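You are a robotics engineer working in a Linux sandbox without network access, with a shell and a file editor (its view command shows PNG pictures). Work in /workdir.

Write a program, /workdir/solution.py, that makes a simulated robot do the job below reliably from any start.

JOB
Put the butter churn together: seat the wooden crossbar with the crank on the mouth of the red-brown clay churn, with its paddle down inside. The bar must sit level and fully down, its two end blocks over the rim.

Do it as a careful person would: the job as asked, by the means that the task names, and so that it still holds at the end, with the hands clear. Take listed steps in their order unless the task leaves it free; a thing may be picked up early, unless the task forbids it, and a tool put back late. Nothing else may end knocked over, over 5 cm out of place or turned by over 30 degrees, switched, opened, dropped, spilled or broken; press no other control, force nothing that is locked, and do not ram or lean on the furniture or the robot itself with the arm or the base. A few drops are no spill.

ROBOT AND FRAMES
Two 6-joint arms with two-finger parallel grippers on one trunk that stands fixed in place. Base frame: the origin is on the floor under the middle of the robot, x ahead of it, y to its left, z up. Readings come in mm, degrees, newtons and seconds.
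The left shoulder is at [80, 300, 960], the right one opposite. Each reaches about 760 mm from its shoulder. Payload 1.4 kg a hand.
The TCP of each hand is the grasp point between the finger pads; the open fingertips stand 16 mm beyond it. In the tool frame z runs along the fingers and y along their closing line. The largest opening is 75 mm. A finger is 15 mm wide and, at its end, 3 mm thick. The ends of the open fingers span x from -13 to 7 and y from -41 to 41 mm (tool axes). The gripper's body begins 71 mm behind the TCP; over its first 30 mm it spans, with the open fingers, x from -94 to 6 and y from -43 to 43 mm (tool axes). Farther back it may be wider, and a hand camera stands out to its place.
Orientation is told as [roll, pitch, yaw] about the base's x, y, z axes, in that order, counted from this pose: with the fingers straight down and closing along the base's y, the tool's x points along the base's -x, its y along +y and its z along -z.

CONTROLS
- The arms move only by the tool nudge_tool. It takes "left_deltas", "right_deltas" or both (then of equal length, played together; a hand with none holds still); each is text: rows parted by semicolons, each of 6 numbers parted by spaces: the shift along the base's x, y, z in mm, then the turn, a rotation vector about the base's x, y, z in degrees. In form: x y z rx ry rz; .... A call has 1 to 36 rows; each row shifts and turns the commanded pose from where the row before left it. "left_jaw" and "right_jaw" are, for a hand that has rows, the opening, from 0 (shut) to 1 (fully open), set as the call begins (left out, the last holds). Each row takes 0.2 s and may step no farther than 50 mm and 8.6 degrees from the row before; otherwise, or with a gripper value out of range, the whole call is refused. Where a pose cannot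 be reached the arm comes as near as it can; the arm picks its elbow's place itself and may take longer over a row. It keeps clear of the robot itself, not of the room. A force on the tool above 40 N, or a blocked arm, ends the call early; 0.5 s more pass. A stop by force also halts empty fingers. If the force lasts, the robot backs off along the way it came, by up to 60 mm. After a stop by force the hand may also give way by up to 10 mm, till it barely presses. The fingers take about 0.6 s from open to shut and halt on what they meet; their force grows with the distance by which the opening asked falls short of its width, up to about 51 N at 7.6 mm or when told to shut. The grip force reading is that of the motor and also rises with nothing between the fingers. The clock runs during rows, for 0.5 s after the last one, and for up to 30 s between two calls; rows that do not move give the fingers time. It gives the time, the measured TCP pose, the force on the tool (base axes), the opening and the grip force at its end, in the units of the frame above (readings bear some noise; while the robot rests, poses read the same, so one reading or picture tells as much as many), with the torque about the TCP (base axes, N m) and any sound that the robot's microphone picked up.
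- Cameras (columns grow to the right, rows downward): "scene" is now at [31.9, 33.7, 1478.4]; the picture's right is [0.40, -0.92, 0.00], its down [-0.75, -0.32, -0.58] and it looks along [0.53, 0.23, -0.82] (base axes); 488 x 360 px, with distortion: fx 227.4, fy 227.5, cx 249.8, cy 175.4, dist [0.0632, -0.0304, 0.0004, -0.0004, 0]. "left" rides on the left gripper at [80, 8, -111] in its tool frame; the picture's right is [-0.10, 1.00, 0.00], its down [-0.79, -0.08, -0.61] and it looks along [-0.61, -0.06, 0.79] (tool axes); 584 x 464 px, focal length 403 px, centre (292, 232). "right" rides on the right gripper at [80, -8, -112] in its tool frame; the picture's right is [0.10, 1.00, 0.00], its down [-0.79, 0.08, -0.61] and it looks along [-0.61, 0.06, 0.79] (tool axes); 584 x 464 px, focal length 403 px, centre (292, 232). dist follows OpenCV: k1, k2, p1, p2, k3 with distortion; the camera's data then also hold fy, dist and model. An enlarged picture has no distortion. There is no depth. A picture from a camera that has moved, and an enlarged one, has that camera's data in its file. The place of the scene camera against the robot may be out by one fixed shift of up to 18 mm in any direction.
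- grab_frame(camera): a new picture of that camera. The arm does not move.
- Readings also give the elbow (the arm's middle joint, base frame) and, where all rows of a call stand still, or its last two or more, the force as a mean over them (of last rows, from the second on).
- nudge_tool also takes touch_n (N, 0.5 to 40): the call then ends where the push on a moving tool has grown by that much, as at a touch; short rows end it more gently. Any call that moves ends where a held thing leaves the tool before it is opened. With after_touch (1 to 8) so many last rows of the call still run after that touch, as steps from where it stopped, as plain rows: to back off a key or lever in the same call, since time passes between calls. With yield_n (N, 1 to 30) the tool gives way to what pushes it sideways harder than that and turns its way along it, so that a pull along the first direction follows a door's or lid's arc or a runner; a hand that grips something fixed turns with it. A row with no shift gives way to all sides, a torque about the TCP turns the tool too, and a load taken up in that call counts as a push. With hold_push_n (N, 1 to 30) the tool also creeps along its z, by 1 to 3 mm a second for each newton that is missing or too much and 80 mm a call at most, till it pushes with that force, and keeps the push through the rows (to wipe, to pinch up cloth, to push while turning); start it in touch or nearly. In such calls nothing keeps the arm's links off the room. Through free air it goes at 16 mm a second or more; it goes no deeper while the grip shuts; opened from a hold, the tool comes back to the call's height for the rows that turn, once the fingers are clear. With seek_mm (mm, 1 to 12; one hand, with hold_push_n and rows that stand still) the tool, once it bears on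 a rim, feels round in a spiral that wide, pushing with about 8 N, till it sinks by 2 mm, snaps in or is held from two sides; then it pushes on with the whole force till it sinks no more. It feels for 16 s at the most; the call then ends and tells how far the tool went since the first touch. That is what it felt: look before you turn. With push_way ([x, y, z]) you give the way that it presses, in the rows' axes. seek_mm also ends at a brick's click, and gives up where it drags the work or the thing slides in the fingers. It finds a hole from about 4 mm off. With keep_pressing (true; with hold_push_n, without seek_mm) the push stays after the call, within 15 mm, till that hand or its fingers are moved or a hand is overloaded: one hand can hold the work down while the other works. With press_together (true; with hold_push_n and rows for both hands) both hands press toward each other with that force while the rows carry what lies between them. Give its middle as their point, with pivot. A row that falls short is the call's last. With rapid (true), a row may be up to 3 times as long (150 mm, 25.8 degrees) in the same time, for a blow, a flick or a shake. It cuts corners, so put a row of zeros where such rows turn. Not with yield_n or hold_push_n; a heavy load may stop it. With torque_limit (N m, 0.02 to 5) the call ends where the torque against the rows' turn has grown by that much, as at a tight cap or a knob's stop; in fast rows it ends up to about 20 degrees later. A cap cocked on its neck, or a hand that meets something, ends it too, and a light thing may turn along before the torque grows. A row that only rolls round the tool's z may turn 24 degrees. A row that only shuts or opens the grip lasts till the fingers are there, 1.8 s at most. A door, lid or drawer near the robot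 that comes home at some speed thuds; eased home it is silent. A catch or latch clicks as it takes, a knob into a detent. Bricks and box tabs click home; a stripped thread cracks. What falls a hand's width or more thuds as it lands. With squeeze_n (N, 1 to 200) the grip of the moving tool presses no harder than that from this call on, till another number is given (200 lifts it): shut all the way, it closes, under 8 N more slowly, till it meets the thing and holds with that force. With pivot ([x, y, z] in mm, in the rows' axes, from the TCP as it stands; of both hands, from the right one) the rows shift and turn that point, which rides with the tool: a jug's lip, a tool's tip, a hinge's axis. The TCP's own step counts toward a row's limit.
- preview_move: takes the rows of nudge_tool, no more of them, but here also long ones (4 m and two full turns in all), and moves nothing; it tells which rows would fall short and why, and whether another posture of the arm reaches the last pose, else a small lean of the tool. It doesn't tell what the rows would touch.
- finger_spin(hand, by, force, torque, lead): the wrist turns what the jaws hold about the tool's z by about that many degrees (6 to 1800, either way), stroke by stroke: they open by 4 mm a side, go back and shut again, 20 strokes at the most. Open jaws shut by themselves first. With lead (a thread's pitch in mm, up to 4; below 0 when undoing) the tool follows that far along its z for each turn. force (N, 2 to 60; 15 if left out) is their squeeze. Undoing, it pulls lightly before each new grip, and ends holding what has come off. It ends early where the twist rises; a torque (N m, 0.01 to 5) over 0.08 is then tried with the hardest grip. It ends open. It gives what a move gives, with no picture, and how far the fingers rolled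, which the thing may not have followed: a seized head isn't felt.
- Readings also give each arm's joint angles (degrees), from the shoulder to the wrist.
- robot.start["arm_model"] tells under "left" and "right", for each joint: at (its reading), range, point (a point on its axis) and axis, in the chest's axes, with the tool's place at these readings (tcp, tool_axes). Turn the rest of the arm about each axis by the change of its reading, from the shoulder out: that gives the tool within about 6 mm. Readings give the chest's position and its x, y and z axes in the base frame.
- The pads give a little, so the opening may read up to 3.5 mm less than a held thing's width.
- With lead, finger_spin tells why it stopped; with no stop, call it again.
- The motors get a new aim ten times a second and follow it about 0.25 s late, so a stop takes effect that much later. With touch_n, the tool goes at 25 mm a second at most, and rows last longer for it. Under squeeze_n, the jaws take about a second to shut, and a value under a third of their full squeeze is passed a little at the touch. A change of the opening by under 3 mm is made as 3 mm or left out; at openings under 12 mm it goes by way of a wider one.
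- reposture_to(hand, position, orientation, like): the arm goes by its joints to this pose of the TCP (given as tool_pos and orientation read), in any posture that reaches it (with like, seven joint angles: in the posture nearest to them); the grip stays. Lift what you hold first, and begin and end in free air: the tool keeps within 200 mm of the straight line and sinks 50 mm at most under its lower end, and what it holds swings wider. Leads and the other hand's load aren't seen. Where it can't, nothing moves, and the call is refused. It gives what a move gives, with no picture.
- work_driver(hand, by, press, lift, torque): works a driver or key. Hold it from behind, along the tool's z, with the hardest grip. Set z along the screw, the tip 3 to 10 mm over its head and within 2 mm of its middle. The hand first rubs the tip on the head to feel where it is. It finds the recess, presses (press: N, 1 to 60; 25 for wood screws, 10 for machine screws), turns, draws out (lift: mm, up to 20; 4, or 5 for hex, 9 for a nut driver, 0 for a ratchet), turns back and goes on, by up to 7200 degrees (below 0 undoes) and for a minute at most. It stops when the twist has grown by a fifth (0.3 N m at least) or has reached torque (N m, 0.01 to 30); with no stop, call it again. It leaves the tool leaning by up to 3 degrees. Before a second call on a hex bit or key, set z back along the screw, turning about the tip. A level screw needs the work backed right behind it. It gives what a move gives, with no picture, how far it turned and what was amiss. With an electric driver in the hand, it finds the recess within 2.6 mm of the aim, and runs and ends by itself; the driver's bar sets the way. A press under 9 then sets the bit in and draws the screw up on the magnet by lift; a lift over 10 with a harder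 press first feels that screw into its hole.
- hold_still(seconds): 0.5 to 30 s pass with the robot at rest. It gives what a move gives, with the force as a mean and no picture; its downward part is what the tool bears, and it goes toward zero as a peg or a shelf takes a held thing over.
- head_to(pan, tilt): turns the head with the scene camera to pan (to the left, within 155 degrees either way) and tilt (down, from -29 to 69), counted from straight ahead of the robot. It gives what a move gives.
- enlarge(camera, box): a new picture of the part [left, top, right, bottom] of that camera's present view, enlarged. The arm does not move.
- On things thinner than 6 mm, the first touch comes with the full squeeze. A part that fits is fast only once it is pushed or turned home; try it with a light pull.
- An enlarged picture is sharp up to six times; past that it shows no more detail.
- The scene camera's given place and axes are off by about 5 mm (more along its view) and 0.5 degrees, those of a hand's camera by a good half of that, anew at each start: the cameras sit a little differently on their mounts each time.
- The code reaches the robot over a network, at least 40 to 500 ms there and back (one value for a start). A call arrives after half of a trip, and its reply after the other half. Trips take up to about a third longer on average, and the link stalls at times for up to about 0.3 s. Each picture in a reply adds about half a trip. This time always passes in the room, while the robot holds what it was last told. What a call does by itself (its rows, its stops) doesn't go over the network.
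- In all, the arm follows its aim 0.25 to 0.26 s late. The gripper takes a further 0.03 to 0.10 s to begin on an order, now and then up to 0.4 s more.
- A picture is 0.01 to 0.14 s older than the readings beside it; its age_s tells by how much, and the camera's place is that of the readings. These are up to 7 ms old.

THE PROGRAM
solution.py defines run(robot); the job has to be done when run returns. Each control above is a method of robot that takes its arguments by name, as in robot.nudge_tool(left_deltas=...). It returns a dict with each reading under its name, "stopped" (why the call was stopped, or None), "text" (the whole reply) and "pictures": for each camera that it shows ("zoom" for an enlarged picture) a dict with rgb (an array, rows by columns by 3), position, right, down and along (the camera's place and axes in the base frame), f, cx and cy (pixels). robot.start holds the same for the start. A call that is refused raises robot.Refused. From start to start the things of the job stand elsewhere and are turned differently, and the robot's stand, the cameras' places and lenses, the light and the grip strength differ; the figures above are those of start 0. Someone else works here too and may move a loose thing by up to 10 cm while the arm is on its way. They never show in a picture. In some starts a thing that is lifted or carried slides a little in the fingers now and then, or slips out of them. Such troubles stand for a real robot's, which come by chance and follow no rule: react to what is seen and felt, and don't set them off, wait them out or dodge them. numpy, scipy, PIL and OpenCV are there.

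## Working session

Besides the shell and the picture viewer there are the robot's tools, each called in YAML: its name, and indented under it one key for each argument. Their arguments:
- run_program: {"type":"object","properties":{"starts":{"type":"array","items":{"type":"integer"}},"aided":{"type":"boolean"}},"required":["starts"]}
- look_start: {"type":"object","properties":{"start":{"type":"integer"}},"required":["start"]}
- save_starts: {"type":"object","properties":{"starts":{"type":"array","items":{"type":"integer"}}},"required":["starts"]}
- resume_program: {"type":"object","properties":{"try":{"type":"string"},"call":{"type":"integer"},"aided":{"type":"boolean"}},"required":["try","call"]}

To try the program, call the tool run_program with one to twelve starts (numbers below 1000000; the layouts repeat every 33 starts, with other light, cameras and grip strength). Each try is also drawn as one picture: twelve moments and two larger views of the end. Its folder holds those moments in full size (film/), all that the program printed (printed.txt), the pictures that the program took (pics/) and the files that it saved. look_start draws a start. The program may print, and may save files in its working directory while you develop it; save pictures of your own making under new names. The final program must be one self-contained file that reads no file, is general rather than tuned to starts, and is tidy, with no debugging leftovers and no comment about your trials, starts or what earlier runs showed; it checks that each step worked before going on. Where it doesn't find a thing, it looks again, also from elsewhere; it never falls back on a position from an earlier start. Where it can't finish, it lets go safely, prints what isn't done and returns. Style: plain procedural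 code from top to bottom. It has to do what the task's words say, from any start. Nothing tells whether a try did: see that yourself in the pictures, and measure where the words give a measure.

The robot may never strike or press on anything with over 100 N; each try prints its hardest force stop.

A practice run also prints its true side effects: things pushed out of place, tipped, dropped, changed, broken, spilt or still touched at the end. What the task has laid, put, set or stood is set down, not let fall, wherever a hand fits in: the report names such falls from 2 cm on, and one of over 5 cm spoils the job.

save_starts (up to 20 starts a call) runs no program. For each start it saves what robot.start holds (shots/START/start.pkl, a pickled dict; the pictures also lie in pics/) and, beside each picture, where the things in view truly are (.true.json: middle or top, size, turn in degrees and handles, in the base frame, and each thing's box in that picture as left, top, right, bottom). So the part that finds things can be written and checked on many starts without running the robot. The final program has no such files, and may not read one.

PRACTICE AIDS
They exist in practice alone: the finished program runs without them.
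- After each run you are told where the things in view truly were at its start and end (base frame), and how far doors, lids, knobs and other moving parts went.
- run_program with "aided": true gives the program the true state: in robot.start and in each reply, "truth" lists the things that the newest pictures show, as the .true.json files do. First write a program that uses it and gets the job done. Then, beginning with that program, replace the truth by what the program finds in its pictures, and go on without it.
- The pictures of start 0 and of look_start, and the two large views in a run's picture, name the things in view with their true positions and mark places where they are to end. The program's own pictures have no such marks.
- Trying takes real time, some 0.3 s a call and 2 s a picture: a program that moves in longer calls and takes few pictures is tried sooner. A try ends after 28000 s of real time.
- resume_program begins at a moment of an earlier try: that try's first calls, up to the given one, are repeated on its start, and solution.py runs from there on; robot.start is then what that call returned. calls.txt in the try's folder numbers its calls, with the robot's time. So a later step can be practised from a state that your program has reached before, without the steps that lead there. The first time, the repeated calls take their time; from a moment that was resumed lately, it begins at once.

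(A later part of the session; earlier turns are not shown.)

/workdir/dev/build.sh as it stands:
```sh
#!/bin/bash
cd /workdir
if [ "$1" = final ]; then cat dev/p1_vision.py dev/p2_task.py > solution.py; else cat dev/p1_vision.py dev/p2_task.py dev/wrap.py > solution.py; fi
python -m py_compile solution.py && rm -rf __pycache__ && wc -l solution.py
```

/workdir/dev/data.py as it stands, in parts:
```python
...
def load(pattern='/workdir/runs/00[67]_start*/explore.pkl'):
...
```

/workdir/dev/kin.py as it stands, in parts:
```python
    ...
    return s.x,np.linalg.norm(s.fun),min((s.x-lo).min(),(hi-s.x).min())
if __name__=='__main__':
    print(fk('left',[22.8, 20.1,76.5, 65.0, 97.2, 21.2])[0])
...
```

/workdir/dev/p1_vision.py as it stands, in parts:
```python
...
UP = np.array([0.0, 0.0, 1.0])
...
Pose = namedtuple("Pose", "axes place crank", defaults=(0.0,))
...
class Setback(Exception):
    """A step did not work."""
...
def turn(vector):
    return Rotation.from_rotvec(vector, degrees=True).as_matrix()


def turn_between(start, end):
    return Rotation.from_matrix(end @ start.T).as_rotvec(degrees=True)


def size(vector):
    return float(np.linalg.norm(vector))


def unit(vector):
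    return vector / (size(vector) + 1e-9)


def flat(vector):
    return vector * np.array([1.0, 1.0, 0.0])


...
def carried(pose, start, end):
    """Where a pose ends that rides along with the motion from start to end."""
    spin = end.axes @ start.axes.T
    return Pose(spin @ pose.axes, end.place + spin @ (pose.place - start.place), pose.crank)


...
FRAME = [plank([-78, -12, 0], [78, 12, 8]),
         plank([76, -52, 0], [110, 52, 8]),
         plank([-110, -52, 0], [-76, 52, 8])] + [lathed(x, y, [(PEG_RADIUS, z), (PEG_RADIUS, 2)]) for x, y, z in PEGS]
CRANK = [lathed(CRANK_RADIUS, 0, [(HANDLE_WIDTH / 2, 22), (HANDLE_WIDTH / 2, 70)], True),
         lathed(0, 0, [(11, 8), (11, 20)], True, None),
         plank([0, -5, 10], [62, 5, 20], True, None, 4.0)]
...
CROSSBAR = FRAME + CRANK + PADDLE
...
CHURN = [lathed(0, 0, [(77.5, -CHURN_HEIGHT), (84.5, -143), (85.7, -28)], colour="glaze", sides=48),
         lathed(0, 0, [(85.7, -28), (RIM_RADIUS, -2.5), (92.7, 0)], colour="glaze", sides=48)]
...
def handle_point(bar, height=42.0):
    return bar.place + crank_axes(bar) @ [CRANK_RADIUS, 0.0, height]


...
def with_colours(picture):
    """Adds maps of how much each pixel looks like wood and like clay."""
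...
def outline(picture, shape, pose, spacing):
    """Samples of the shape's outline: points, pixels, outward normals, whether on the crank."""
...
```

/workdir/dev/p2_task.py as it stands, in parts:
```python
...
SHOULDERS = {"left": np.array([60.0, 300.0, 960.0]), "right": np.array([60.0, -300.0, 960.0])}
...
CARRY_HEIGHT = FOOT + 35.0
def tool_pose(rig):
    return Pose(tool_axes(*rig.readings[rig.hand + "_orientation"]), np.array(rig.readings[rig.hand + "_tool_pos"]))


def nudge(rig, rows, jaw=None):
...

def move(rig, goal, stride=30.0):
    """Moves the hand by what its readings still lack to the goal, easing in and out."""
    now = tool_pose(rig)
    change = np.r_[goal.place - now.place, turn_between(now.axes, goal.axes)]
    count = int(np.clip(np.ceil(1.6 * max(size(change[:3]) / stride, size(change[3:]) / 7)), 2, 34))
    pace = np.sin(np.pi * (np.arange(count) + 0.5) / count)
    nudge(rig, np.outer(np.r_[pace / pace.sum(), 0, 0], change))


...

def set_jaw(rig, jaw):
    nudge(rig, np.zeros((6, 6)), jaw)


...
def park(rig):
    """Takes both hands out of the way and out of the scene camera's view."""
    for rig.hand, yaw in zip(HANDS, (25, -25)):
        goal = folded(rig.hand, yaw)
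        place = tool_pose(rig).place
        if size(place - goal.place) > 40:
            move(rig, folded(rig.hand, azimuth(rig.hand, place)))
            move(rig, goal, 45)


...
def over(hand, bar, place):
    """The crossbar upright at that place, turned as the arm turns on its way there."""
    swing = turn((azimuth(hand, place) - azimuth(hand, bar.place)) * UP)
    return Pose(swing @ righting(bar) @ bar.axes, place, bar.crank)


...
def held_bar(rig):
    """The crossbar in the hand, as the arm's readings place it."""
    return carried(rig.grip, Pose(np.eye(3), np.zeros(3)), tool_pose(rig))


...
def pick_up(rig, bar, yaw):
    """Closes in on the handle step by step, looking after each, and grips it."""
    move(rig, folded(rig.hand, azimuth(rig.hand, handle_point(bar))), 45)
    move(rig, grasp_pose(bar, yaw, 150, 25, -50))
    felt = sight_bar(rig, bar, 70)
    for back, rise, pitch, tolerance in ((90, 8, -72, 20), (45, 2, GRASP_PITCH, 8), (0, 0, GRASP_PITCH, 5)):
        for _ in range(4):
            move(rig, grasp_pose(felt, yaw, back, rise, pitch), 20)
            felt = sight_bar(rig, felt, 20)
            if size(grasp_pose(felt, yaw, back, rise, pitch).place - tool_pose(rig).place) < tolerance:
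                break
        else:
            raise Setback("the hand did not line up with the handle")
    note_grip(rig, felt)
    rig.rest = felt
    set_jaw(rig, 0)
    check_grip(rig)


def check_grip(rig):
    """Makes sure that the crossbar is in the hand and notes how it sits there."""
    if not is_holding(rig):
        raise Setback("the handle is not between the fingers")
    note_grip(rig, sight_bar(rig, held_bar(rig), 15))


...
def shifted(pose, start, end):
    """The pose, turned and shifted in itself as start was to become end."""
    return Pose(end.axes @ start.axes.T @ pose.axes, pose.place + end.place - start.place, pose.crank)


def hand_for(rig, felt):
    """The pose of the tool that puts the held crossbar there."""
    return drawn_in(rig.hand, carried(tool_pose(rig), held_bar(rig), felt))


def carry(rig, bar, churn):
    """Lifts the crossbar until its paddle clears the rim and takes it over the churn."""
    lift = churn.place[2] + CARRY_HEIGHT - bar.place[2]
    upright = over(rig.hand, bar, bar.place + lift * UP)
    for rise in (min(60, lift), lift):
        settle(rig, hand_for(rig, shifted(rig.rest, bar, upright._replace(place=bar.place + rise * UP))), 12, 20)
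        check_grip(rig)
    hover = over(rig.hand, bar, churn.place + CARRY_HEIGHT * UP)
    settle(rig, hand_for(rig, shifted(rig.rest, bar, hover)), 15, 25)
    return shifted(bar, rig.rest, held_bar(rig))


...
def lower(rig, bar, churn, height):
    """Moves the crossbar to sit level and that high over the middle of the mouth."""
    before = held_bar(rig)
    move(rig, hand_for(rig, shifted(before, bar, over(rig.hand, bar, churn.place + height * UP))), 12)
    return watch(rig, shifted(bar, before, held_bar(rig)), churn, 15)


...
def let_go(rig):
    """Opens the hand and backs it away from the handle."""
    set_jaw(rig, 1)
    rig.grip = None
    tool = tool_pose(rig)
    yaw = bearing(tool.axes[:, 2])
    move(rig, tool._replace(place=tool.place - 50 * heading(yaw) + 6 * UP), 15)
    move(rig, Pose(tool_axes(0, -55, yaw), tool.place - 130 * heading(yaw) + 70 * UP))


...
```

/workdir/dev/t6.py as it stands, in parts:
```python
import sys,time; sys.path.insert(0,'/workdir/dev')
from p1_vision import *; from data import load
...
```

run_program:
  starts: [5]
  aided: true

```text
start 5: the program crashed; ended at 49 s after 27 calls; force stops 0; side effects: churn crank is still touched; churn bar does not stay where it was left; picture: runs/009_start5/film.png
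truly, at the start (base frame, mm): churn crossbar middle [680.0, 100.0, 933.0], turned -180.0 degrees; butter churn middle [679.0, -133.0, 876.0], turned -36.0 degrees; churn crank middle [659.0, 100.0, 905.0], turned to 0.0 degrees (shut 0.0, open 360.0)
truly, at the end (base frame, mm): churn crossbar middle [675.0, 93.0, 953.0], turned 179.0 degrees; churn crank middle [651.0, 91.0, 926.0], turned to 0.2 degrees (shut 0.0, open 360.0); butter churn middle [679.0, -133.0, 876.0], turned -36.0 degrees; lime half middle [872.0, 28.0, 811.0], turned 123.0 degrees; lime half middle [888.0, 85.0, 811.0], turned 144.0 degrees; batter cup middle [849.0, 270.0, 838.0], turned 170.0 degrees; lime half middle [928.0, 53.0, 811.0], turned 45.0 degrees; coconut half middle [900.0, -70.0, 826.0], turned -180.0 degrees; lime half middle [940.0, 100.0, 811.0], turned -106.0 degrees; coconut half middle [900.0, -190.0, 826.0], turned -180.0 degrees
truly, parts that move: churn crank turns from 0 (shut) to 360 (open) degrees: 0 at the start, 0 to 0.2 on the way, 0.2 at the end
Traceback (most recent call last):
  File "solution.py", line 716, in run
    try: _run(_R(robot))
         ~~~~^^^^^^^^^^^
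  File "solution.py", line 662, in run
    seat(rig, carry(rig, bar, churn), churn)
              ~~~~~^^^^^^^^^^^^^^^^^
  File "solution.py", line 708, in f
    try: return g(*a,**k)
                ~^^^^^^^^
  File "solution.py", line 571, in carry
    settle(rig, hand_for(rig, shifted(rig.rest, bar, upright._replace(place=bar.place + rise * UP))), 12, 20)
    ~~~~~~^^^^^^^^^^^^^^^^^^^^^^^^^^^^^^^^^^^^^^^^^^^^^^^^^^^^^^^^^^^^^^^^^^^^^^^^^^^^^^^^^^^^^^^^^^^^^^^^^^^
  File "solution.py", line 421, in settle
    move(rig, goal, stride)
    ~~~~^^^^^^^^^^^^^^^^^^^
  File "solution.py", line 415, in move
    nudge(rig, np.outer(np.r_[pace / pace.sum(), 0, 0], change))
    ~~~~~^^^^^^^^^^^^^^^^^^^^^^^^^^^^^^^^^^^^^^^^^^^^^^^^^^^^^^^
  File "solution.py", line 406, in nudge
    raise Setback(f"the {rig.hand} arm was stopped: {rig.readings['stopped']}")
<run_path>.Setback: the right arm was stopped: stopped in row 7 (right hand): the arm was blocked; the commanded pose is now the measured one
```

```bash
cd /workdir && cut -c1-260 runs/009_start5/log.txt
```

```text
>> park []
#1 t=3.2 left d=[-34.1   0.  179.   -0.6 -45.7   0.3] jaw=None -> [359.2, 299.3, 1066.9] [0.2, -44.3, -0.4] w=75.0 F=[1.6, 0.08, 0.55] stop=None
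#2 t=5.6 left d=[-27.3 127.5   3.1   0.   -0.7  25.3] jaw=None -> [330.7, 425.2, 1069.2] [0.0, -45.2, 25.6] w=75.0 F=[-1.38, -1.94, -2.76] stop=None
#3 t=9.0 right d=[-37.5  -0.1 187.5   0.6 -44.9  -0.3] jaw=None -> [360.4, -299.1, 1069.5] [0.1, -44.4, 0.2] w=75.0 F=[2.23, -0.28, 1.87] stop=None
#4 t=11.4 right d=[ -28.5 -127.7    0.5   -0.2   -0.6  -25.3] jaw=None -> [329.7, -425.1, 1069.7] [-0.3, -45.3, -24.4] w=75.0 F=[-0.91, 1.78, -0.3] stop=None
>> survey []
#6 pic0 grab_frame {'camera': 'scene'}  TRUE bar [680. 100. 940.] yaw -180.0 tilt 0 churn [679.0, -133.0]
#7 pic1 enlarge {'camera': 'scene', 'box': [133, 86, 366, 257]}  TRUE bar [680. 100. 940.] yaw -180.0 tilt 0 churn [679.0, -133.0]
#8 pic2 enlarge {'camera': 'scene', 'box': [239, 132, 344, 209]}  TRUE bar [680. 100. 940.] yaw -180.0 tilt 0 churn [679.0, -133.0]
      fit_churn churn [ 680.7 -146.4  945.2] yaw 0 tilt 0.8 cr 0 len 861 share 0.91 (0.2s)
#9 pic3 enlarge {'camera': 'scene', 'box': [243, 120, 345, 195]}  TRUE bar [680. 100. 940.] yaw -180.0 tilt 0 churn [679.0, -133.0]
      find_bar bar10 [ 661.8 -174.7  928. ] yaw 159 tilt 2.1 cr 119 len 153 share 0.14 (0.6s)
#10 pic4 enlarge {'camera': 'scene', 'box': [175, 129, 273, 202]}  TRUE bar [680. 100. 940.] yaw -180.0 tilt 0 churn [679.0, -133.0]
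      find_bar bar13 [683.5  86.7 932. ] yaw -0 tilt 0.4 cr 179 len 882 share 0.76 (0.7s)
>> pick_up [np.float64(19.546523754743568)]
#11 t=21.1 right d=[-22.6 295.2   0.3   0.2   0.3  59.2] jaw=None -> [307.6, -134.8, 1066.8] [0.3, -44.4, 33.2] w=75.0 F=[-1.51, -2.37, -2.98] stop=None
#12 t=25.0 right d=[178.4 174.  -66.6   2.1  -4.8 -13.9] jaw=None -> [488.2, 40.7, 1006.2] [0.0, -51.0, 20.4] w=75.0 F=[-4.72, -5.48, -2.54] stop=None
#13 pic5 grab_frame {'camera': 'right'}  TRUE bar [680. 100. 940.] yaw -180.0 tilt 0 churn [679.0, -133.0]
      sight_bar bar13 [678.6 113.3 980. ] yaw -1 tilt 6.4 cr 180 len 889 share 0.75 (0.4s)
#14 t=28.4 right d=[ 46.   41.1  11.3  12.2 -23.7  -1.5] jaw=None -> [534.4, 82.1, 1023.7] [16.5, -76.9, 3.4] w=75.0 F=[0.49, 0.07, 2.37] stop=None
#15 pic6 grab_frame {'camera': 'right'}  TRUE bar [680. 100. 940.] yaw -180.0 tilt 0 churn [679.0, -133.0]
      sight_bar bar13 [669.9 111.3 979.2] yaw -1 tilt 6.6 cr 180 len 817 share 0.67 (0.4s)
#16 t=31.0 right d=[ 34.2  12.2  -7.8   4.7 -11.7  -0.6] jaw=None -> [563.4, 96.1, 1007.4] [77.8, -86.2, -57.9] w=75.0 F=[-5.11, -4.16, 0.4] stop=None
#17 pic7 grab_frame {'camera': 'right'}  TRUE bar [680. 100. 940.] yaw -180.0 tilt 0 churn [679.0, -133.0]
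      sight_bar bar13 [666.5 103.9 977.7] yaw -1 tilt 6.7 cr 179 len 1111 share 0.76 (0.5s)
#18 t=33.5 right d=[ 1.8 -8.6  6.9  0.9 -0.7 -0.2] jaw=None -> [567.6, 90.0, 1009.2] [88.7, -85.9, -69.4] w=75.0 F=[3.82, 4.74, -0.08] stop=None
#19 pic8 grab_frame {'camera': 'right'}  TRUE bar [680. 100. 940.] yaw -180.0 tilt 0 churn [679.0, -133.0]
      sight_bar bar13 [666.7 104.2 978.8] yaw -1 tilt 6.8 cr 179 len 1080 share 0.74 (0.6s)
#20 t=36.6 right d=[40.1 12.8  8.2  0.3 -0.2  0.4] jaw=None -> [606.4, 100.7, 1027.5] [106.0, -85.0, -86.2] w=75.0 F=[-7.18, -5.15, -0.19] stop=None
#21 pic9 grab_frame {'camera': 'right'}  TRUE bar [680. 100. 940.] yaw -180.0 tilt 0 churn [679.0, -133.0]
      sight_bar bar13 [666.5 104.5 974.7] yaw -2 tilt 6.9 cr 179 len 1027 share 0.76 (0.6s)
#22 t=39.1 right d=[  1.2   3.2 -14.1  -0.7   1.   -0. ] jaw=None -> [608.2, 102.9, 1013.8] [93.9, -85.5, -74.1] w=75.0 F=[-5.62, -4.92, 0.76] stop=None
#23 pic10 grab_frame {'camera': 'right'}  TRUE bar [680. 100. 940.] yaw -180.0 tilt 0 churn [679.0, -133.0]
      sight_bar bar13 [666.1 105.6 975.1] yaw -1 tilt 6.8 cr 180 len 1236 share 0.69 (0.7s)
#24 t=42.5 right d=[0. 0. 0. 0. 0. 0.] jaw=0 -> [608.6, 103.5, 1014.2] [94.0, -85.5, -74.0] w=21.6 F=[-4.34, -3.27, 0.65] stop=None
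#25 pic11 grab_frame {'camera': 'right'}  TRUE bar [680.  99. 941.] yaw -179.0 tilt 0 churn [679.0, -133.0]
      sight_bar bar13 [666.5 104.4 975. ] yaw -0 tilt 6.9 cr 180 len 1294 share 0.69 (0.7s)
>> carry []
#26 t=45.8 right d=[-0.8  2.1 59.6  0.  -0.5 -0.9] jaw=None -> [609.3, 104.7, 1023.8] [23.9, -84.3, -4.4] w=21.6 F=[-0.13, -0.67, -5.54] stop=None
#27 t=48.5 right d=[-1.5  0.9 50.   3.9 -5.  -0.6] jaw=None -> [607.9, 104.7, 1039.0] [23.2, -84.4, -4.7] w=21.6 F=[2.54, 1.52, -4.66] stop=stopped in row 7 (right hand): the arm was blocked; the commanded pose is now the measured one
   TEXT ['stops so far: 1', 'stopped in row 7 (right hand): the arm was blocked; the commanded pose is now the measured one']
!! carry the right arm was stopped: stopped in row 7 (right hand): the arm was blocked; the commanded pose is now the measured one
```

```bash
cd /workdir && cat > solution.py <<'E'
import numpy as np
def run(robot):
    cmd=np.zeros(6)
    def go(rows):
        nonlocal cmd
        rows=np.array(rows,float); cmd+=rows.sum(0)
        r=robot.nudge_tool(right_deltas='; '.join(' '.join(map(str,x)) for x in rows))
        print(cmd.round(1),np.round(np.array(r['right_tool_pos'])-p0,1),r['right_orientation'],r['right_joint angles'],r['right_wrist_force'],r['stopped'])
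    r=robot.hold_still(seconds=0.5); p0=np.array(r['right_tool_pos']); print(p0,r['right_joint angles'])
    Z=[0]*6
    go([[0,0,15,0,0,0]]*4+[Z]*2)
    for i in range(5): go([[0,0,5,0,0,0]]*2+[Z]*2)
    go([Z]*10)
    for i in range(4): go([[0,0,0,.5,-1.4,0]]+[Z]*2)
    go([Z]*10)
    for i in range(4): go([[0,0,-10,0,0,0]]+[Z]*2)
E
```

```text
(no output)
```

resume_program:
  try: "009_start5"
  call: 25
  aided: true

```text
start 5: the program ran to its end; ended at 71 s after 17 calls; force stops 0; side effects: churn crank is still touched; picture: runs/010_start5/film.png
truly, at the start (base frame, mm): churn crossbar middle [680.0, 100.0, 933.0], turned -180.0 degrees; butter churn middle [679.0, -133.0, 876.0], turned -36.0 degrees; churn crank middle [659.0, 100.0, 905.0], turned to 0.0 degrees (shut 0.0, open 360.0)
truly, at the end (base frame, mm): churn crossbar middle [678.0, 93.0, 935.0], turned -179.0 degrees; churn crank middle [656.0, 91.0, 907.0], turned to 0.2 degrees (shut 0.0, open 360.0); butter churn middle [679.0, -133.0, 876.0], turned -36.0 degrees; lime half middle [872.0, 28.0, 811.0], turned 123.0 degrees; batter cup middle [849.0, 270.0, 838.0], turned 170.0 degrees; lime half middle [928.0, 53.0, 811.0], turned 45.0 degrees; coconut half middle [900.0, -70.0, 826.0], turned -180.0 degrees; coconut half middle [900.0, -190.0, 826.0], turned -180.0 degrees
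truly, parts that move: churn crank turns from 0 (shut) to 360 (open) degrees: 0 at the start, 0 to 0.2 on the way, 0.2 at the end
[ 608.4  103.6 1014.4] [41.1, 46.3, 0.0, 77.4, -34.0, 111.1, 4.4]
[ 0.  0. 60.  0.  0.  0.] [1.3 0.3 9.4] [24.0, -84.2, -4.2] [41.1, 45.6, 0.0, 70.6, -20.5, 111.0, 4.4] [-0.4, -0.2, -4.3] None
[ 0.  0. 70.  0.  0.  0.] [0.1 0.4 8. ] [14.7, -82.8, 5.2] [41.1, 45.6, 0.0, 69.4, -17.5, 110.9, 4.5] [-1.0, -1.1, -0.1] stopped in row 4 (right hand): the arm was blocked; the commanded pose is now the measured one
[ 0.  0. 80.  0.  0.  0.] [-0.2 -0.4  9.3] [10.6, -82.0, 9.2] [41.1, 45.5, 0.0, 68.4, -15.5, 110.9, 4.5] [-4.7, -3.1, -3.0] None
[ 0.  0. 90.  0.  0.  0.] [-1.1 -1.2 10.5] [6.1, -80.8, 13.8] [41.1, 45.4, 0.0, 67.1, -12.6, 110.9, 4.5] [-3.4, -2.7, -3.1] None
[  0.   0. 100.   0.   0.   0.] [-2.6 -2.4 11.8] [1.9, -79.2, 17.9] [41.1, 45.3, 0.0, 65.5, -9.2, 110.9, 4.5] [-3.7, -2.1, -4.3] None
[  0.   0. 110.   0.   0.   0.] [-3.4 -2.8 15.5] [0.1, -78.4, 19.7] [41.1, 45.2, 0.0, 64.0, -6.7, 110.9, 4.5] [-3.3, -3.7, -4.6] None
[  0.   0. 110.   0.   0.   0.] [-3.3 -2.8 15.8] [0.2, -78.4, 19.6] [41.1, 45.2, 0.0, 63.9, -6.7, 110.8, 4.5] [-4.4, -2.9, -4.3] None
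[  0.    0.  110.    0.5  -1.4   0. ] [-2.  -2.3 12.9] [1.1, -79.4, 18.7] [41.0, 45.3, 0.0, 65.4, -9.3, 110.8, 4.3] [2.4, 2.2, -1.9] None
[  0.    0.  110.    1.   -2.8   0. ] [-1.1 -1.8 11.7] [1.6, -80.9, 18.4] [41.1, 45.3, 0.0, 67.0, -12.5, 110.8, 3.8] [6.4, 5.1, -2.0] None
[  0.    0.  110.    1.5  -4.2   0. ] [-0.5 -1.1 10.6] [1.8, -82.1, 18.0] [41.2, 45.3, 0.0, 68.2, -15.0, 111.1, 3.3] [5.2, 4.1, -2.2] None
[  0.    0.  110.    2.   -5.6   0. ] [ 0.2 -1.   9.6] [2.9, -83.6, 17.0] [41.2, 45.3, 0.0, 70.0, -18.5, 111.1, 2.8] [5.5, 5.7, -1.4] None
[  0.    0.  110.    2.   -5.6   0. ] [ 0.1 -1.   9.6] [2.9, -83.6, 17.0] [41.2, 45.3, 0.0, 70.0, -18.5, 111.1, 2.8] [4.8, 5.1, -1.8] None
[  0.    0.  100.    2.   -5.6   0. ] [ 0.1 -0.6  8. ] [8.0, -84.7, 11.9] [41.2, 45.4, 0.0, 71.3, -21.1, 111.2, 2.8] [4.7, 5.2, -0.3] None
[ 0.   0.  90.   2.  -5.6  0. ] [ 0.3 -0.4  7. ] [13.5, -85.5, 6.5] [41.2, 45.5, 0.0, 72.4, -23.2, 111.2, 2.7] [4.2, 3.8, -0.9] None
[ 0.   0.  80.   2.  -5.6  0. ] [ 0.1 -0.4  5.3] [21.7, -86.3, -1.8] [41.2, 45.5, 0.0, 73.5, -25.3, 111.2, 2.7] [3.6, 3.1, 0.4] None
[ 0.   0.  70.   2.  -5.6  0. ] [-0.3 -0.2  4. ] [31.7, -86.9, -11.8] [41.3, 45.6, 0.0, 74.4, -27.2, 111.2, 2.7] [0.3, 0.8, 1.3] None
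```

```bash
cd /workdir && python - <<'E'
s=open('dev/p2_task.py').read()
a=s.index("def move(rig, goal"); b=s.index("def set_jaw")
s=s[:a]+'''def move(rig, *goals, stride=30.0):
    """Moves the hand through the goals by what its readings lack to them, easing in and out."""
    rows = []
    for start, goal in zip((tool_pose(rig),) + goals, goals):
        change = np.r_[goal.place - start.place, turn_between(start.axes, goal.axes)]
        count = max(2, int(np.ceil(1.6 * max(size(change[:3]) / stride, size(change[3:]) / 7))))
        pace = np.sin(np.pi * (np.arange(count) + 0.5) / count)
        rows.extend(np.outer(pace / pace.sum(), change))
    rows.extend(np.zeros((2, 6)))
    for first in range(0, len(rows), 36):
        nudge(rig, rows[first:first + 36])


def hoist(rig, goal):
    """Takes a load up to the goal. The shoulder sticks short of its aim, so it is swung past it and back."""
    shoulder = Pose(np.eye(3), SHOULDERS[rig.hand])
    swung = shoulder._replace(axes=turn(3 * unit(np.cross(goal.place - shoulder.place, UP))))
    for _ in range(5):
        try:
            move(rig, carried(goal, shoulder, swung), goal, stride=25)
        except Setback:
            if "blocked" not in rig.readings["stopped"]:
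                raise
        miss = tool_pose(rig).place - goal.place
        if miss[2] > -10 and size(flat(miss)) < 20:
            return
    raise Setback(f"the {rig.hand} arm did not get the crossbar high enough")


'''+s[b:]
s=s.replace("move(rig, goal, 45)","move(rig, goal, stride=45)").replace("handle_point(bar))), 45)","handle_point(bar))), stride=45)").replace("rise, pitch), 20)","rise, pitch), stride=20)").replace("height * UP))), 12)","height * UP))), stride=12)").replace("+ 6 * UP), 15)","+ 6 * UP), stride=15)")
a=s.index("    lift = churn.place[2]"); b=s.index("    return shifted(bar, rig.rest, held_bar(rig))")
s=s[:a]+'''    for place in (bar.place, churn.place):
        hover = over(rig.hand, bar, flat(place) + (churn.place[2] + CARRY_HEIGHT) * UP)
        hoist(rig, hand_for(rig, shifted(rig.rest, bar, hover)))
        check_grip(rig)
'''+s[b:]
open('dev/p2_task.py','w').write(s)
E
dev/build.sh
```

```text
724 solution.py
```

run_program:
  starts: [5,4]
  aided: true

```text
start 5: the program crashed; ended at 89 s after 54 calls; force stops 0; side effects: churn crank is still touched; picture: runs/011_start5/film.png
truly, at the start (base frame, mm): churn crossbar middle [680.0, 100.0, 933.0], turned -180.0 degrees; butter churn middle [679.0, -133.0, 876.0], turned -36.0 degrees; churn crank middle [659.0, 100.0, 905.0], turned to 0.0 degrees (shut 0.0, open 360.0)
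truly, at the end (base frame, mm): churn crossbar middle [681.0, -132.0, 950.0], turned 162.0 degrees; churn crank middle [661.0, -125.0, 921.0], turned to 0.4 degrees (shut 0.0, open 360.0); butter churn middle [679.0, -133.0, 876.0], turned -36.0 degrees; coconut half middle [900.0, -70.0, 826.0], turned -180.0 degrees; lime half middle [872.0, 28.0, 811.0], turned 123.0 degrees; beetroot middle [850.0, -330.0, 826.0], turned -24.0 degrees; lime half middle [888.0, 85.0, 811.0], turned 144.0 degrees; lime half middle [928.0, 53.0, 811.0], turned 45.0 degrees; potato middle [940.0, -330.0, 821.0], turned 108.0 degrees; lime half middle [940.0, 100.0, 811.0], turned -106.0 degrees
truly, parts that move: churn crank turns from 0 (shut) to 360 (open) degrees: 0 at the start, 0 to 0.4 on the way, 0.4 at the end
Traceback (most recent call last):
  File "solution.py", line 723, in run
    try: _run(_R(robot))
         ~~~~^^^^^^^^^^^
  File "solution.py", line 669, in run
    seat(rig, carry(rig, bar, churn), churn)
    ~~~~^^^^^^^^^^^^^^^^^^^^^^^^^^^^^^^^^^^^
  File "solution.py", line 715, in f
    try: return g(*a,**k)
                ~^^^^^^^^
  File "solution.py", line 642, in seat
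    bar, churn = lower(rig, bar, churn, -8)
                 ~~~~~^^^^^^^^^^^^^^^^^^^^^
  File "solution.py", line 715, in f
    try: return g(*a,**k)
                ~^^^^^^^^
  File "solution.py", line 611, in lower
    return watch(rig, shifted(bar, before, held_bar(rig)), churn, 15)
  File "solution.py", line 596, in watch
    check_grip(rig)
    ~~~~~~~~~~^^^^^
  File "solution.py", line 561, in check_grip
    note_grip(rig, sight_bar(rig, held_bar(rig), 15))
                   ~~~~~~~~~^^^^^^^^^^^^^^^^^^^^^^^^
  File "solution.py", line 522, in sight_bar
    raise Setback("the hand's camera does not see the crossbar where it was")
<run_path>.Setback: the hand's camera does not see the crossbar where it was

start 4: the program crashed; ended at 58 s after 38 calls; force stops 0; side effects: churn crank is still touched; picture: runs/011_start4/film.png
truly, at the start (base frame, mm): churn crossbar middle [630.0, 200.0, 933.0], turned -180.0 degrees; churn crank middle [609.0, 200.0, 905.0], turned to 0.0 degrees (shut 0.0, open 360.0); butter churn middle [562.0, -56.0, 876.0], turned 173.0 degrees; linen top drawer middle [671.0, -350.0, 606.0], slid to 0.0 (shut 0.0, open 360.0); batter cup middle [799.0, 370.0, 838.0], turned 170.0 degrees; beetroot middle [800.0, -230.0, 826.0], turned -24.0 degrees; peanut bowl middle [821.0, -361.0, 821.0], turned -36.0 degrees
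truly, at the end (base frame, mm): churn crossbar middle [561.0, -56.0, 953.0], turned 155.0 degrees; churn crank middle [542.0, -46.0, 924.0], turned to -0.0 degrees (shut 0.0, open 360.0); butter churn middle [562.0, -56.0, 876.0], turned 173.0 degrees; coconut half middle [850.0, 30.0, 826.0], turned -180.0 degrees; coconut half middle [850.0, -90.0, 826.0], turned -180.0 degrees; beetroot middle [800.0, -230.0, 826.0], turned -24.0 degrees; lime half middle [822.0, 128.0, 811.0], turned 123.0 degrees; lime half middle [838.0, 185.0, 811.0], turned 144.0 degrees
truly, parts that move: churn crank turns from 0 (shut) to 360 (open) degrees: 0 at the start, 0 to 0 on the way, -0 at the end; linen top drawer slides from 0 (shut) to 360 (open) mm: 0 at the start, 0 to 0 on the way, 0 at the end
Traceback (most recent call last):
  File "solution.py", line 723, in run
    try: _run(_R(robot))
         ~~~~^^^^^^^^^^^
  File "solution.py", line 669, in run
    seat(rig, carry(rig, bar, churn), churn)
    ~~~~^^^^^^^^^^^^^^^^^^^^^^^^^^^^^^^^^^^^
  File "solution.py", line 715, in f
    try: return g(*a,**k)
                ~^^^^^^^^
  File "solution.py", line 638, in seat
    bar, churn = lower(rig, bar, churn, 6)
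                 ~~~~~^^^^^^^^^^^^^^^^^^^^
  File "solution.py", line 715, in f
    try: return g(*a,**k)
                ~^^^^^^^^
  File "solution.py", line 611, in lower
    return watch(rig, shifted(bar, before, held_bar(rig)), churn, 15)
  File "solution.py", line 596, in watch
    check_grip(rig)
    ~~~~~~~~~~^^^^^
  File "solution.py", line 561, in check_grip
    note_grip(rig, sight_bar(rig, held_bar(rig), 15))
                   ~~~~~~~~~^^^^^^^^^^^^^^^^^^^^^^^^
  File "solution.py", line 522, in sight_bar
    raise Setback("the hand's camera does not see the crossbar where it was")
<run_path>.Setback: the hand's camera does not see the crossbar where it was
```

```bash
cd /workdir && sed -n '/>> carry/,$p' runs/011_start5/log.txt | cut -c1-200 | sed -E "s/\{'camera': '([a-z]+)'(, 'box'.*\])?\}/\1/"; echo; sed -n '/>> pick_up/,$p' runs/011_start4/log.txt | cut -c1-200| sed -E "s/\{'camera': '([a-z]+)'(, 'box'.*\])?\}/\1/"
```

```text
>> carry []
#26 t=48.3 right d=[-10.   -5.4 188.1  -0.1  -0.4  -0.5] jaw=None -> [600.2, 97.5, 1167.1] [28.2, -84.8, -9.0] w=21.6 F=[-9.65, -8.7, -7.85] stop=None
#27 t=51.1 right d=[-2.5  0.3 33.1  3.1 -4.1  0.2] jaw=None -> [599.8, 98.5, 1200.7] [94.8, -86.1, -75.3] w=21.6 F=[-0.43, -0.57, -1.54] stop=None
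#28 pic12 grab_frame right  TRUE bar [ 673.   94. 1126.] yaw -180.0 tilt 0 churn [679.0, -133.0]
      sight_bar bar13 [ 659.3   98.6 1164.2] yaw 179 tilt 6.8 cr 1 len 1244 share 0.63 (0.6s)
#29 t=56.7 right d=[   7.3 -208.4   -0.5    0.7    0.2  -17.9] jaw=None -> [605.1, -107.6, 1202.0] [93.3, -86.1, -91.4] w=21.6 F=[-3.09, -1.16, -3.21] stop=None
#30 pic13 grab_frame right  TRUE bar [ 674. -125. 1133.] yaw 163.0 tilt 0 churn [679.0, -133.0]
      sight_bar bar13 [ 662.6 -125.7 1165.9] yaw 162 tilt 6.6 cr 1 len 1188 share 0.61 (0.7s)
>> seat []
#31 pic14 enlarge scene  TRUE bar [ 674. -125. 1133.] yaw 163.0 tilt 0 churn [679.0, -133.0]
      fit_churn churn [ 679.9 -146.1  945.4] yaw -0 tilt 0.3 cr 0 len 409 share 0.78 (0.2s)
#32 pic15 grab_frame right  TRUE bar [ 674. -125. 1133.] yaw 163.0 tilt 0 churn [679.0, -133.0]
      sight_bar bar13 [ 662.7 -125.8 1165.8] yaw 162 tilt 6.6 cr 0 len 1178 share 0.60 (0.6s)
#33 pic16 enlarge scene  TRUE bar [ 674. -125. 1133.] yaw 163.0 tilt 0 churn [679.0, -133.0]
      watch bar13 [ 670.5 -137.  1129.9] yaw 162 tilt 0.6 cr 0 len 354 share 0.37 (0.3s)
      fit_churn churn [ 679.6 -146.1  945.5] yaw -0 tilt 0.4 cr 0 len 409 share 0.77 (0.1s)
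>> lower [60]
#34 t=64.8 right d=[  10.9   -8.4 -124.1   -0.     0.6   -1.1] jaw=None -> [612.8, -117.6, 1079.7] [82.6, -86.4, -81.7] w=21.6 F=[-1.16, 0.08, -0.51] stop=None
#35 pic17 grab_frame right  TRUE bar [ 681. -137. 1010.] yaw 162.0 tilt 1 churn [679.0, -133.0]
      sight_bar bar13 [ 669.2 -136.5 1042.5] yaw 161 tilt 6.0 cr 0 len 1323 share 0.67 (0.6s)
#36 pic18 enlarge scene  TRUE bar [ 681. -138. 1010.] yaw 162.0 tilt 1 churn [679.0, -133.0]
      watch bar10 [ 676.2 -149.8 1007.1] yaw 161 tilt 0.8 cr 0 len 215 share 0.23 (0.3s)
      fit_churn churn [ 679.4 -146.5  945.5] yaw -0 tilt 0.1 cr 0 len 276 share 0.42 (0.2s)
>> lower [31.5]
#37 t=68.8 right d=[  3.9   3.3 -31.2  -0.2  -0.8   0.2] jaw=None -> [616.4, -115.4, 1048.6] [90.9, -86.2, -89.8] w=21.6 F=[0.49, 1.09, 0.92] stop=None
#38 pic19 grab_frame right  TRUE bar [ 685. -135.  980.] yaw 162.0 tilt 0 churn [679.0, -133.0]
      sight_bar bar13 [ 673.2 -133.9 1011.8] yaw 161 tilt 6.5 cr 0 len 1341 share 0.68 (0.7s)
#39 pic20 enlarge scene  TRUE bar [ 685. -135.  979.] yaw 162.0 tilt 0 churn [679.0, -133.0]
      watch bar10 [ 683.8 -148.4  974.4] yaw 162 tilt 0.4 cr 0 len 299 share 0.29 (0.3s)
      fit_churn churn [ 680.5 -146.6  944.6] yaw -0 tilt 0.2 cr 0 len 284 share 0.39 (0.2s)
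>> lower [31.5]
#40 t=72.5 right d=[-3.5  1.7  2.   0.1 -0.4  0.2] jaw=None -> [614.6, -114.7, 1046.0] [94.4, -86.2, -93.1] w=21.6 F=[2.84, 1.21, -0.42] stop=None
#41 pic21 grab_frame right  TRUE bar [ 684. -136.  977.] yaw 162.0 tilt 0 churn [679.0, -133.0]
      sight_bar bar13 [ 671.4 -133.4 1009.7] yaw 161 tilt 6.7 cr 0 len 1279 share 0.65 (0.7s)
#42 pic22 enlarge scene  TRUE bar [ 684. -136.  977.] yaw 162.0 tilt 0 churn [679.0, -133.0]
      watch bar10 [ 684.2 -149.3  970.2] yaw 162 tilt 0.2 cr 0 len 305 share 0.29 (0.3s)
      fit_churn churn [ 680.1 -146.6  944.9] yaw -0 tilt 0.2 cr 0 len 290 share 0.40 (0.2s)
>> lower [31.5]
#43 t=76.0 right d=[-3.8  2.5  6.5  0.1 -0.1  0.3] jaw=None -> [612.8, -112.4, 1045.5] [92.3, -86.2, -91.0] w=21.6 F=[5.04, 1.14, -3.49] stop=None
#44 pic23 grab_frame right  TRUE bar [ 682. -135.  975.] yaw 162.0 tilt 0 churn [679.0, -133.0]
      sight_bar bar13 [ 669.7 -131.  1008.5] yaw 161 tilt 6.6 cr 0 len 1240 share 0.63 (0.7s)
#45 pic24 enlarge scene  TRUE bar [ 682. -135.  975.] yaw 162.0 tilt 0 churn [679.0, -133.0]
      watch bar10 [ 684.5 -148.9  967.4] yaw 161 tilt 0.3 cr 0 len 310 share 0.29 (0.3s)
      fit_churn churn [ 680.4 -146.6  944.7] yaw 0 tilt 0.2 cr 0 len 290 share 0.39 (0.2s)
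>> lower [31.5]
#46 t=79.6 right d=[-4.   2.1  9.3  0.2 -0.2  0.3] jaw=None -> [610.1, -111.2, 1053.3] [96.5, -86.0, -94.8] w=21.6 F=[4.22, 1.17, -4.16] stop=None
#47 pic25 grab_frame right  TRUE bar [ 680. -134.  983.] yaw 162.0 tilt 0 churn [679.0, -133.0]
      sight_bar bar13 [ 667.6 -129.  1017.1] yaw 161 tilt 6.9 cr 0 len 1338 share 0.68 (0.6s)
#48 pic26 enlarge scene  TRUE bar [ 680. -134.  983.] yaw 162.0 tilt 0 churn [679.0, -133.0]
      watch bar10 [ 680.9 -146.9  976.6] yaw 162 tilt 0.0 cr 0 len 307 share 0.30 (0.3s)
      fit_churn churn [ 680.5 -146.6  944.6] yaw -0 tilt 0.1 cr 0 len 283 share 0.39 (0.2s)
>> lower [6]
#49 t=83.5 right d=[ -0.3   0.4 -25.4   0.   -0.    0. ] jaw=None -> [606.2, -111.2, 1041.8] [105.9, -85.5, -104.0] w=21.6 F=[0.2, -0.39, 0.57] stop=None
#50 pic27 grab_frame right  TRUE bar [ 677. -133.  974.] yaw 162.0 tilt 1 churn [679.0, -133.0]
      sight_bar bar13 [ 663.9 -129.1 1006. ] yaw 161 tilt 7.7 cr 0 len 1113 share 0.57 (0.7s)
#51 pic28 enlarge scene  TRUE bar [ 677. -133.  974.] yaw 162.0 tilt 1 churn [679.0, -133.0]
      watch bar10 [ 678.2 -146.7  966.8] yaw 162 tilt 0.9 cr 0 len 348 share 0.32 (0.3s)
      fit_churn churn [ 680.8 -146.6  944.4] yaw -0 tilt 0.2 cr 0 len 303 share 0.40 (0.2s)
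>> lower [-8]
#52 t=87.5 right d=[  2.9   0.5 -28.9  -0.3   0.8  -0. ] jaw=None -> [609.1, -110.3, 1023.4] [114.8, -85.0, -112.9] w=21.6 F=[-0.85, -0.64, 1.62] stop=None
#53 pic29 grab_frame right  TRUE bar [ 681. -132.  957.] yaw 162.0 tilt 2 churn [679.0, -133.0]
      sight_bar bar13 [ 668.9 -125.7  990.3] yaw 163 tilt 7.7 cr 2 len 755 share 0.39 (0.7s)
#54 pic30 grab_frame right  TRUE bar [ 681. -132.  957.] yaw 162.0 tilt 2 churn [679.0, -133.0]
      sight_bar bar13 [ 667.  -127.6  988.4] yaw 161 tilt 8.3 cr 0 len 764 share 0.39 (0.7s)
!! lower the hand's camera does not see the crossbar where it was
!! seat the hand's camera does not see the crossbar where it was

>> pick_up [np.float64(-10.369418839944277)]
#11 t=18.1 left d=[  25.2 -179.9   -1.7   -0.1    0.4  -35.5] jaw=None -> [353.2, 246.4, 1066.1] [-0.4, -44.4, -10.0] w=75.0 F=[-1.94, 1.73, -2.59] stop=None
#12 t=20.1 left d=[ 63.6 -11.5 -62.   -1.1  -5.6  -0.1] jaw=None -> [419.8, 233.8, 1012.3] [-0.7, -51.2, -9.7] w=75.0 F=[0.04, -0.35, 2.32] stop=None
#13 pic5 grab_frame left  TRUE bar [630. 200. 940.] yaw -180.0 tilt 0 churn [562.0, -56.0]
      sight_bar bar13 [627.3 200.  932.2] yaw -0 tilt 1.8 cr 180 len 731 share 0.69 (0.4s)
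#14 t=22.9 left d=[ 63.5 -17.  -28.1  -4.8 -19.6   0.3] jaw=None -> [484.0, 219.4, 983.1] [-3.9, -71.0, -7.0] w=75.0 F=[-0.65, 0.47, 2.18] stop=None
#15 pic6 grab_frame left  TRUE bar [630. 200. 940.] yaw -180.0 tilt 0 churn [562.0, -56.0]
      sight_bar bar13 [627.4 199.9 930. ] yaw -0 tilt 1.9 cr 180 len 1018 share 0.82 (0.5s)
#16 t=25.4 left d=[ 43.8 -10.8  -7.   -2.6 -12.6   0.6] jaw=None -> [527.5, 208.8, 974.0] [-16.4, -83.8, 6.1] w=75.0 F=[-1.83, 1.05, 2.82] stop=None
#17 pic7 grab_frame left  TRUE bar [630. 200. 940.] yaw -180.0 tilt 0 churn [562.0, -56.0]
      sight_bar bar13 [628.9 198.6 930.5] yaw -1 tilt 1.3 cr 180 len 1152 share 0.77 (0.5s)
#18 t=27.9 left d=[45.6 -9.  -0.7  0.5 -0.5 -0.1] jaw=None -> [571.2, 199.8, 974.0] [-15.4, -84.5, 5.0] w=75.0 F=[-4.72, 1.28, 0.71] stop=None
#19 pic8 grab_frame left  TRUE bar [630. 200. 940.] yaw -180.0 tilt 0 churn [562.0, -56.0]
      sight_bar bar13 [629.  199.9 931.2] yaw -1 tilt 1.1 cr 180 len 1379 share 0.66 (0.7s)
#20 t=31.0 left d=[0. 0. 0. 0. 0. 0.] jaw=0 -> [571.5, 199.8, 974.0] [-15.3, -84.4, 4.9] w=22.5 F=[-2.95, 0.95, 0.65] stop=None
#21 pic9 grab_frame left  TRUE bar [630. 200. 940.] yaw -180.0 tilt 0 churn [562.0, -56.0]
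      sight_bar bar13 [629.  200.1 931.2] yaw -1 tilt 1.2 cr 180 len 1354 share 0.65 (0.7s)
>> carry []
#22 t=36.2 left d=[  0.   -0.5 191.9   0.5   0.1  -0. ] jaw=None -> [568.7, 200.4, 1132.2] [-5.5, -78.3, -4.8] w=22.5 F=[-2.23, 0.49, -2.89] stop=None
#23 t=38.4 left d=[ 2.8 -1.1 33.7 -1.  -6.  -0. ] jaw=None -> [572.6, 197.6, 1165.4] [-9.1, -84.2, -1.5] w=22.5 F=[-2.16, 0.37, -2.1] stop=None
#24 pic10 grab_frame left  TRUE bar [ 630.  198. 1130.] yaw 180.0 tilt 1 churn [562.0, -56.0]
      sight_bar bar13 [ 628.7  199.  1121.8] yaw -2 tilt 0.9 cr 181 len 1195 share 0.57 (0.7s)
#25 t=43.9 left d=[ -63.9 -231.7    1.3    0.4   -0.3  -25.3] jaw=None -> [510.8, -32.2, 1166.4] [-10.8, -84.3, -24.7] w=22.5 F=[-0.66, 1.07, -1.0] stop=None
#26 pic11 grab_frame left  TRUE bar [ 564.  -60. 1129.] yaw 155.0 tilt 1 churn [562.0, -56.0]
      sight_bar bar13 [ 561.6  -56.3 1123.4] yaw -26 tilt 1.3 cr 180 len 1083 share 0.53 (0.6s)
>> seat []
#27 pic12 enlarge scene  TRUE bar [ 564.  -60. 1129.] yaw 155.0 tilt 1 churn [562.0, -56.0]
      fit_churn churn [551.3 -48.7 955.3] yaw -0 tilt 0.5 cr 0 len 474 share 0.91 (0.1s)
#28 pic13 grab_frame left  TRUE bar [ 564.  -60. 1129.] yaw 155.0 tilt 1 churn [562.0, -56.0]
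      sight_bar bar13 [ 561.6  -56.3 1123.4] yaw -26 tilt 1.3 cr 180 len 1081 share 0.53 (0.6s)
#29 pic14 enlarge scene  TRUE bar [ 564.  -60. 1129.] yaw 155.0 tilt 1 churn [562.0, -56.0]
      watch bar13 [ 555.1  -51.2 1129.3] yaw -25 tilt 0.8 cr 180 len 496 share 0.57 (0.3s)
      fit_churn churn [551.6 -48.7 955. ] yaw -0 tilt 0.5 cr 0 len 502 share 0.90 (0.1s)
>> lower [60]
#30 t=50.6 left d=[  -3.2    2.8 -115.1   -0.8    0.1    0. ] jaw=None -> [505.2, -28.7, 1055.3] [-12.6, -84.8, -23.2] w=22.5 F=[0.18, -0.72, 0.43] stop=None
#31 pic15 grab_frame left  TRUE bar [ 558.  -57. 1018.] yaw 154.0 tilt 1 churn [562.0, -56.0]
      sight_bar bar13 [ 557.4  -53.5 1012.9] yaw -26 tilt 1.2 cr 180 len 1117 share 0.54 (0.7s)
#32 pic16 enlarge scene  TRUE bar [ 558.  -57. 1018.] yaw 154.0 tilt 1 churn [562.0, -56.0]
      watch bar10 [ 548.   -49.9 1019.1] yaw -25 tilt 0.1 cr 180 len 436 share 0.45 (0.3s)
      fit_churn churn [551.2 -48.7 955.1] yaw -0 tilt 0.6 cr 0 len 410 share 0.61 (0.2s)
>> lower [31.5]
#33 t=54.2 left d=[  3.8   0.8 -33.2  -0.1   0.    0.3] jaw=None -> [508.8, -28.7, 1021.9] [-17.5, -84.9, -18.0] w=22.5 F=[-0.13, -0.49, 0.53] stop=None
#34 pic17 grab_frame left  TRUE bar [561. -57. 985.] yaw 155.0 tilt 1 churn [562.0, -56.0]
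      sight_bar bar13 [561.1 -53.5 979.5] yaw -26 tilt 1.5 cr 180 len 1137 share 0.55 (0.7s)
#35 pic18 enlarge scene  TRUE bar [561. -57. 985.] yaw 155.0 tilt 1 churn [562.0, -56.0]
      watch bar10 [551.6 -50.  985.9] yaw -25 tilt 0.4 cr 180 len 480 share 0.44 (0.3s)
      fit_churn churn [551.2 -48.6 955.1] yaw -0 tilt 0.6 cr 0 len 450 share 0.62 (0.2s)
>> lower [6]
#36 t=57.5 left d=[  0.3   0.7 -25.2   0.4   0.    0.1] jaw=None -> [508.5, -27.6, 997.0] [-15.4, -84.6, -20.0] w=22.5 F=[-0.74, -0.34, -0.82] stop=None
#37 pic19 grab_frame left  TRUE bar [561. -56. 960.] yaw 155.0 tilt 1 churn [562.0, -56.0]
      sight_bar bar13 [560.7 -52.8 953.7] yaw -26 tilt 1.6 cr 180 len 815 share 0.39 (0.6s)
#38 pic20 grab_frame left  TRUE bar [561. -56. 960.] yaw 155.0 tilt 1 churn [562.0, -56.0]
      sight_bar bar13 [560.8 -52.6 953.6] yaw -26 tilt 1.6 cr 180 len 819 share 0.39 (0.7s)
!! lower the hand's camera does not see the crossbar where it was
!! seat the hand's camera does not see the crossbar where it was
```

```bash
cd /workdir && cat > dev/show.py <<'E'
import sys,pickle; sys.path.insert(0,'/workdir/dev')
from p1_vision import *
from PIL import Image
SH={'churn':CHURN,'bar13':CROSSBAR,'bar10':FRAME+CRANK,'bar7':FRAME}
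def draw(e,scale=1.3):
    pic=with_colours(e['pic']); im=cv2.resize(pic['rgb'],None,fx=scale,fy=scale,interpolation=cv2.INTER_CUBIC)
    for kind,pose,n,sh in e['fits']:
        uv=outline(pic,SH.get(kind,FRAME+CRANK),Pose(*pose),4)[1]
        for u,v in (uv+.5)*scale-.5: cv2.circle(im,(int(round(u)),int(round(v))),1,(0,255,0) if kind=='churn' else (0,255,255),-1)
    if e['k'].get('camera')!='scene': im=np.ascontiguousarray(im[::-1,::-1])
    im=cv2.resize(im,(int(488*scale),int(360*scale)))
    cv2.putText(im,f"#{e['n']} "+' '.join(f"{n:.0f}/{sh:.2f}" for _,_,n,sh in e['fits']),(5,20),0,.6,(255,255,0),2)
    return im
if __name__=='__main__':
    ims=[]
    for a in sys.argv[1:]:
        if ':' in a:
            d,ix=a.split(':'); L=pickle.load(open(f'/workdir/runs/{d}/log.pkl','rb'))
            ims+=[draw(L[int(i)]) for i in ix.split(',')]
    c=3 if len(ims)>4 else 2
    while len(ims)%c: ims.append(ims[0]*0)
    Image.fromarray(np.vstack([np.hstack(ims[i:i+c]) for i in range(0,len(ims),c)])).save('/workdir/pics/a.png')
E
python dev/show.py 011_start5:1,16,18,24,29 011_start4:18
```

```text
(no output)
```

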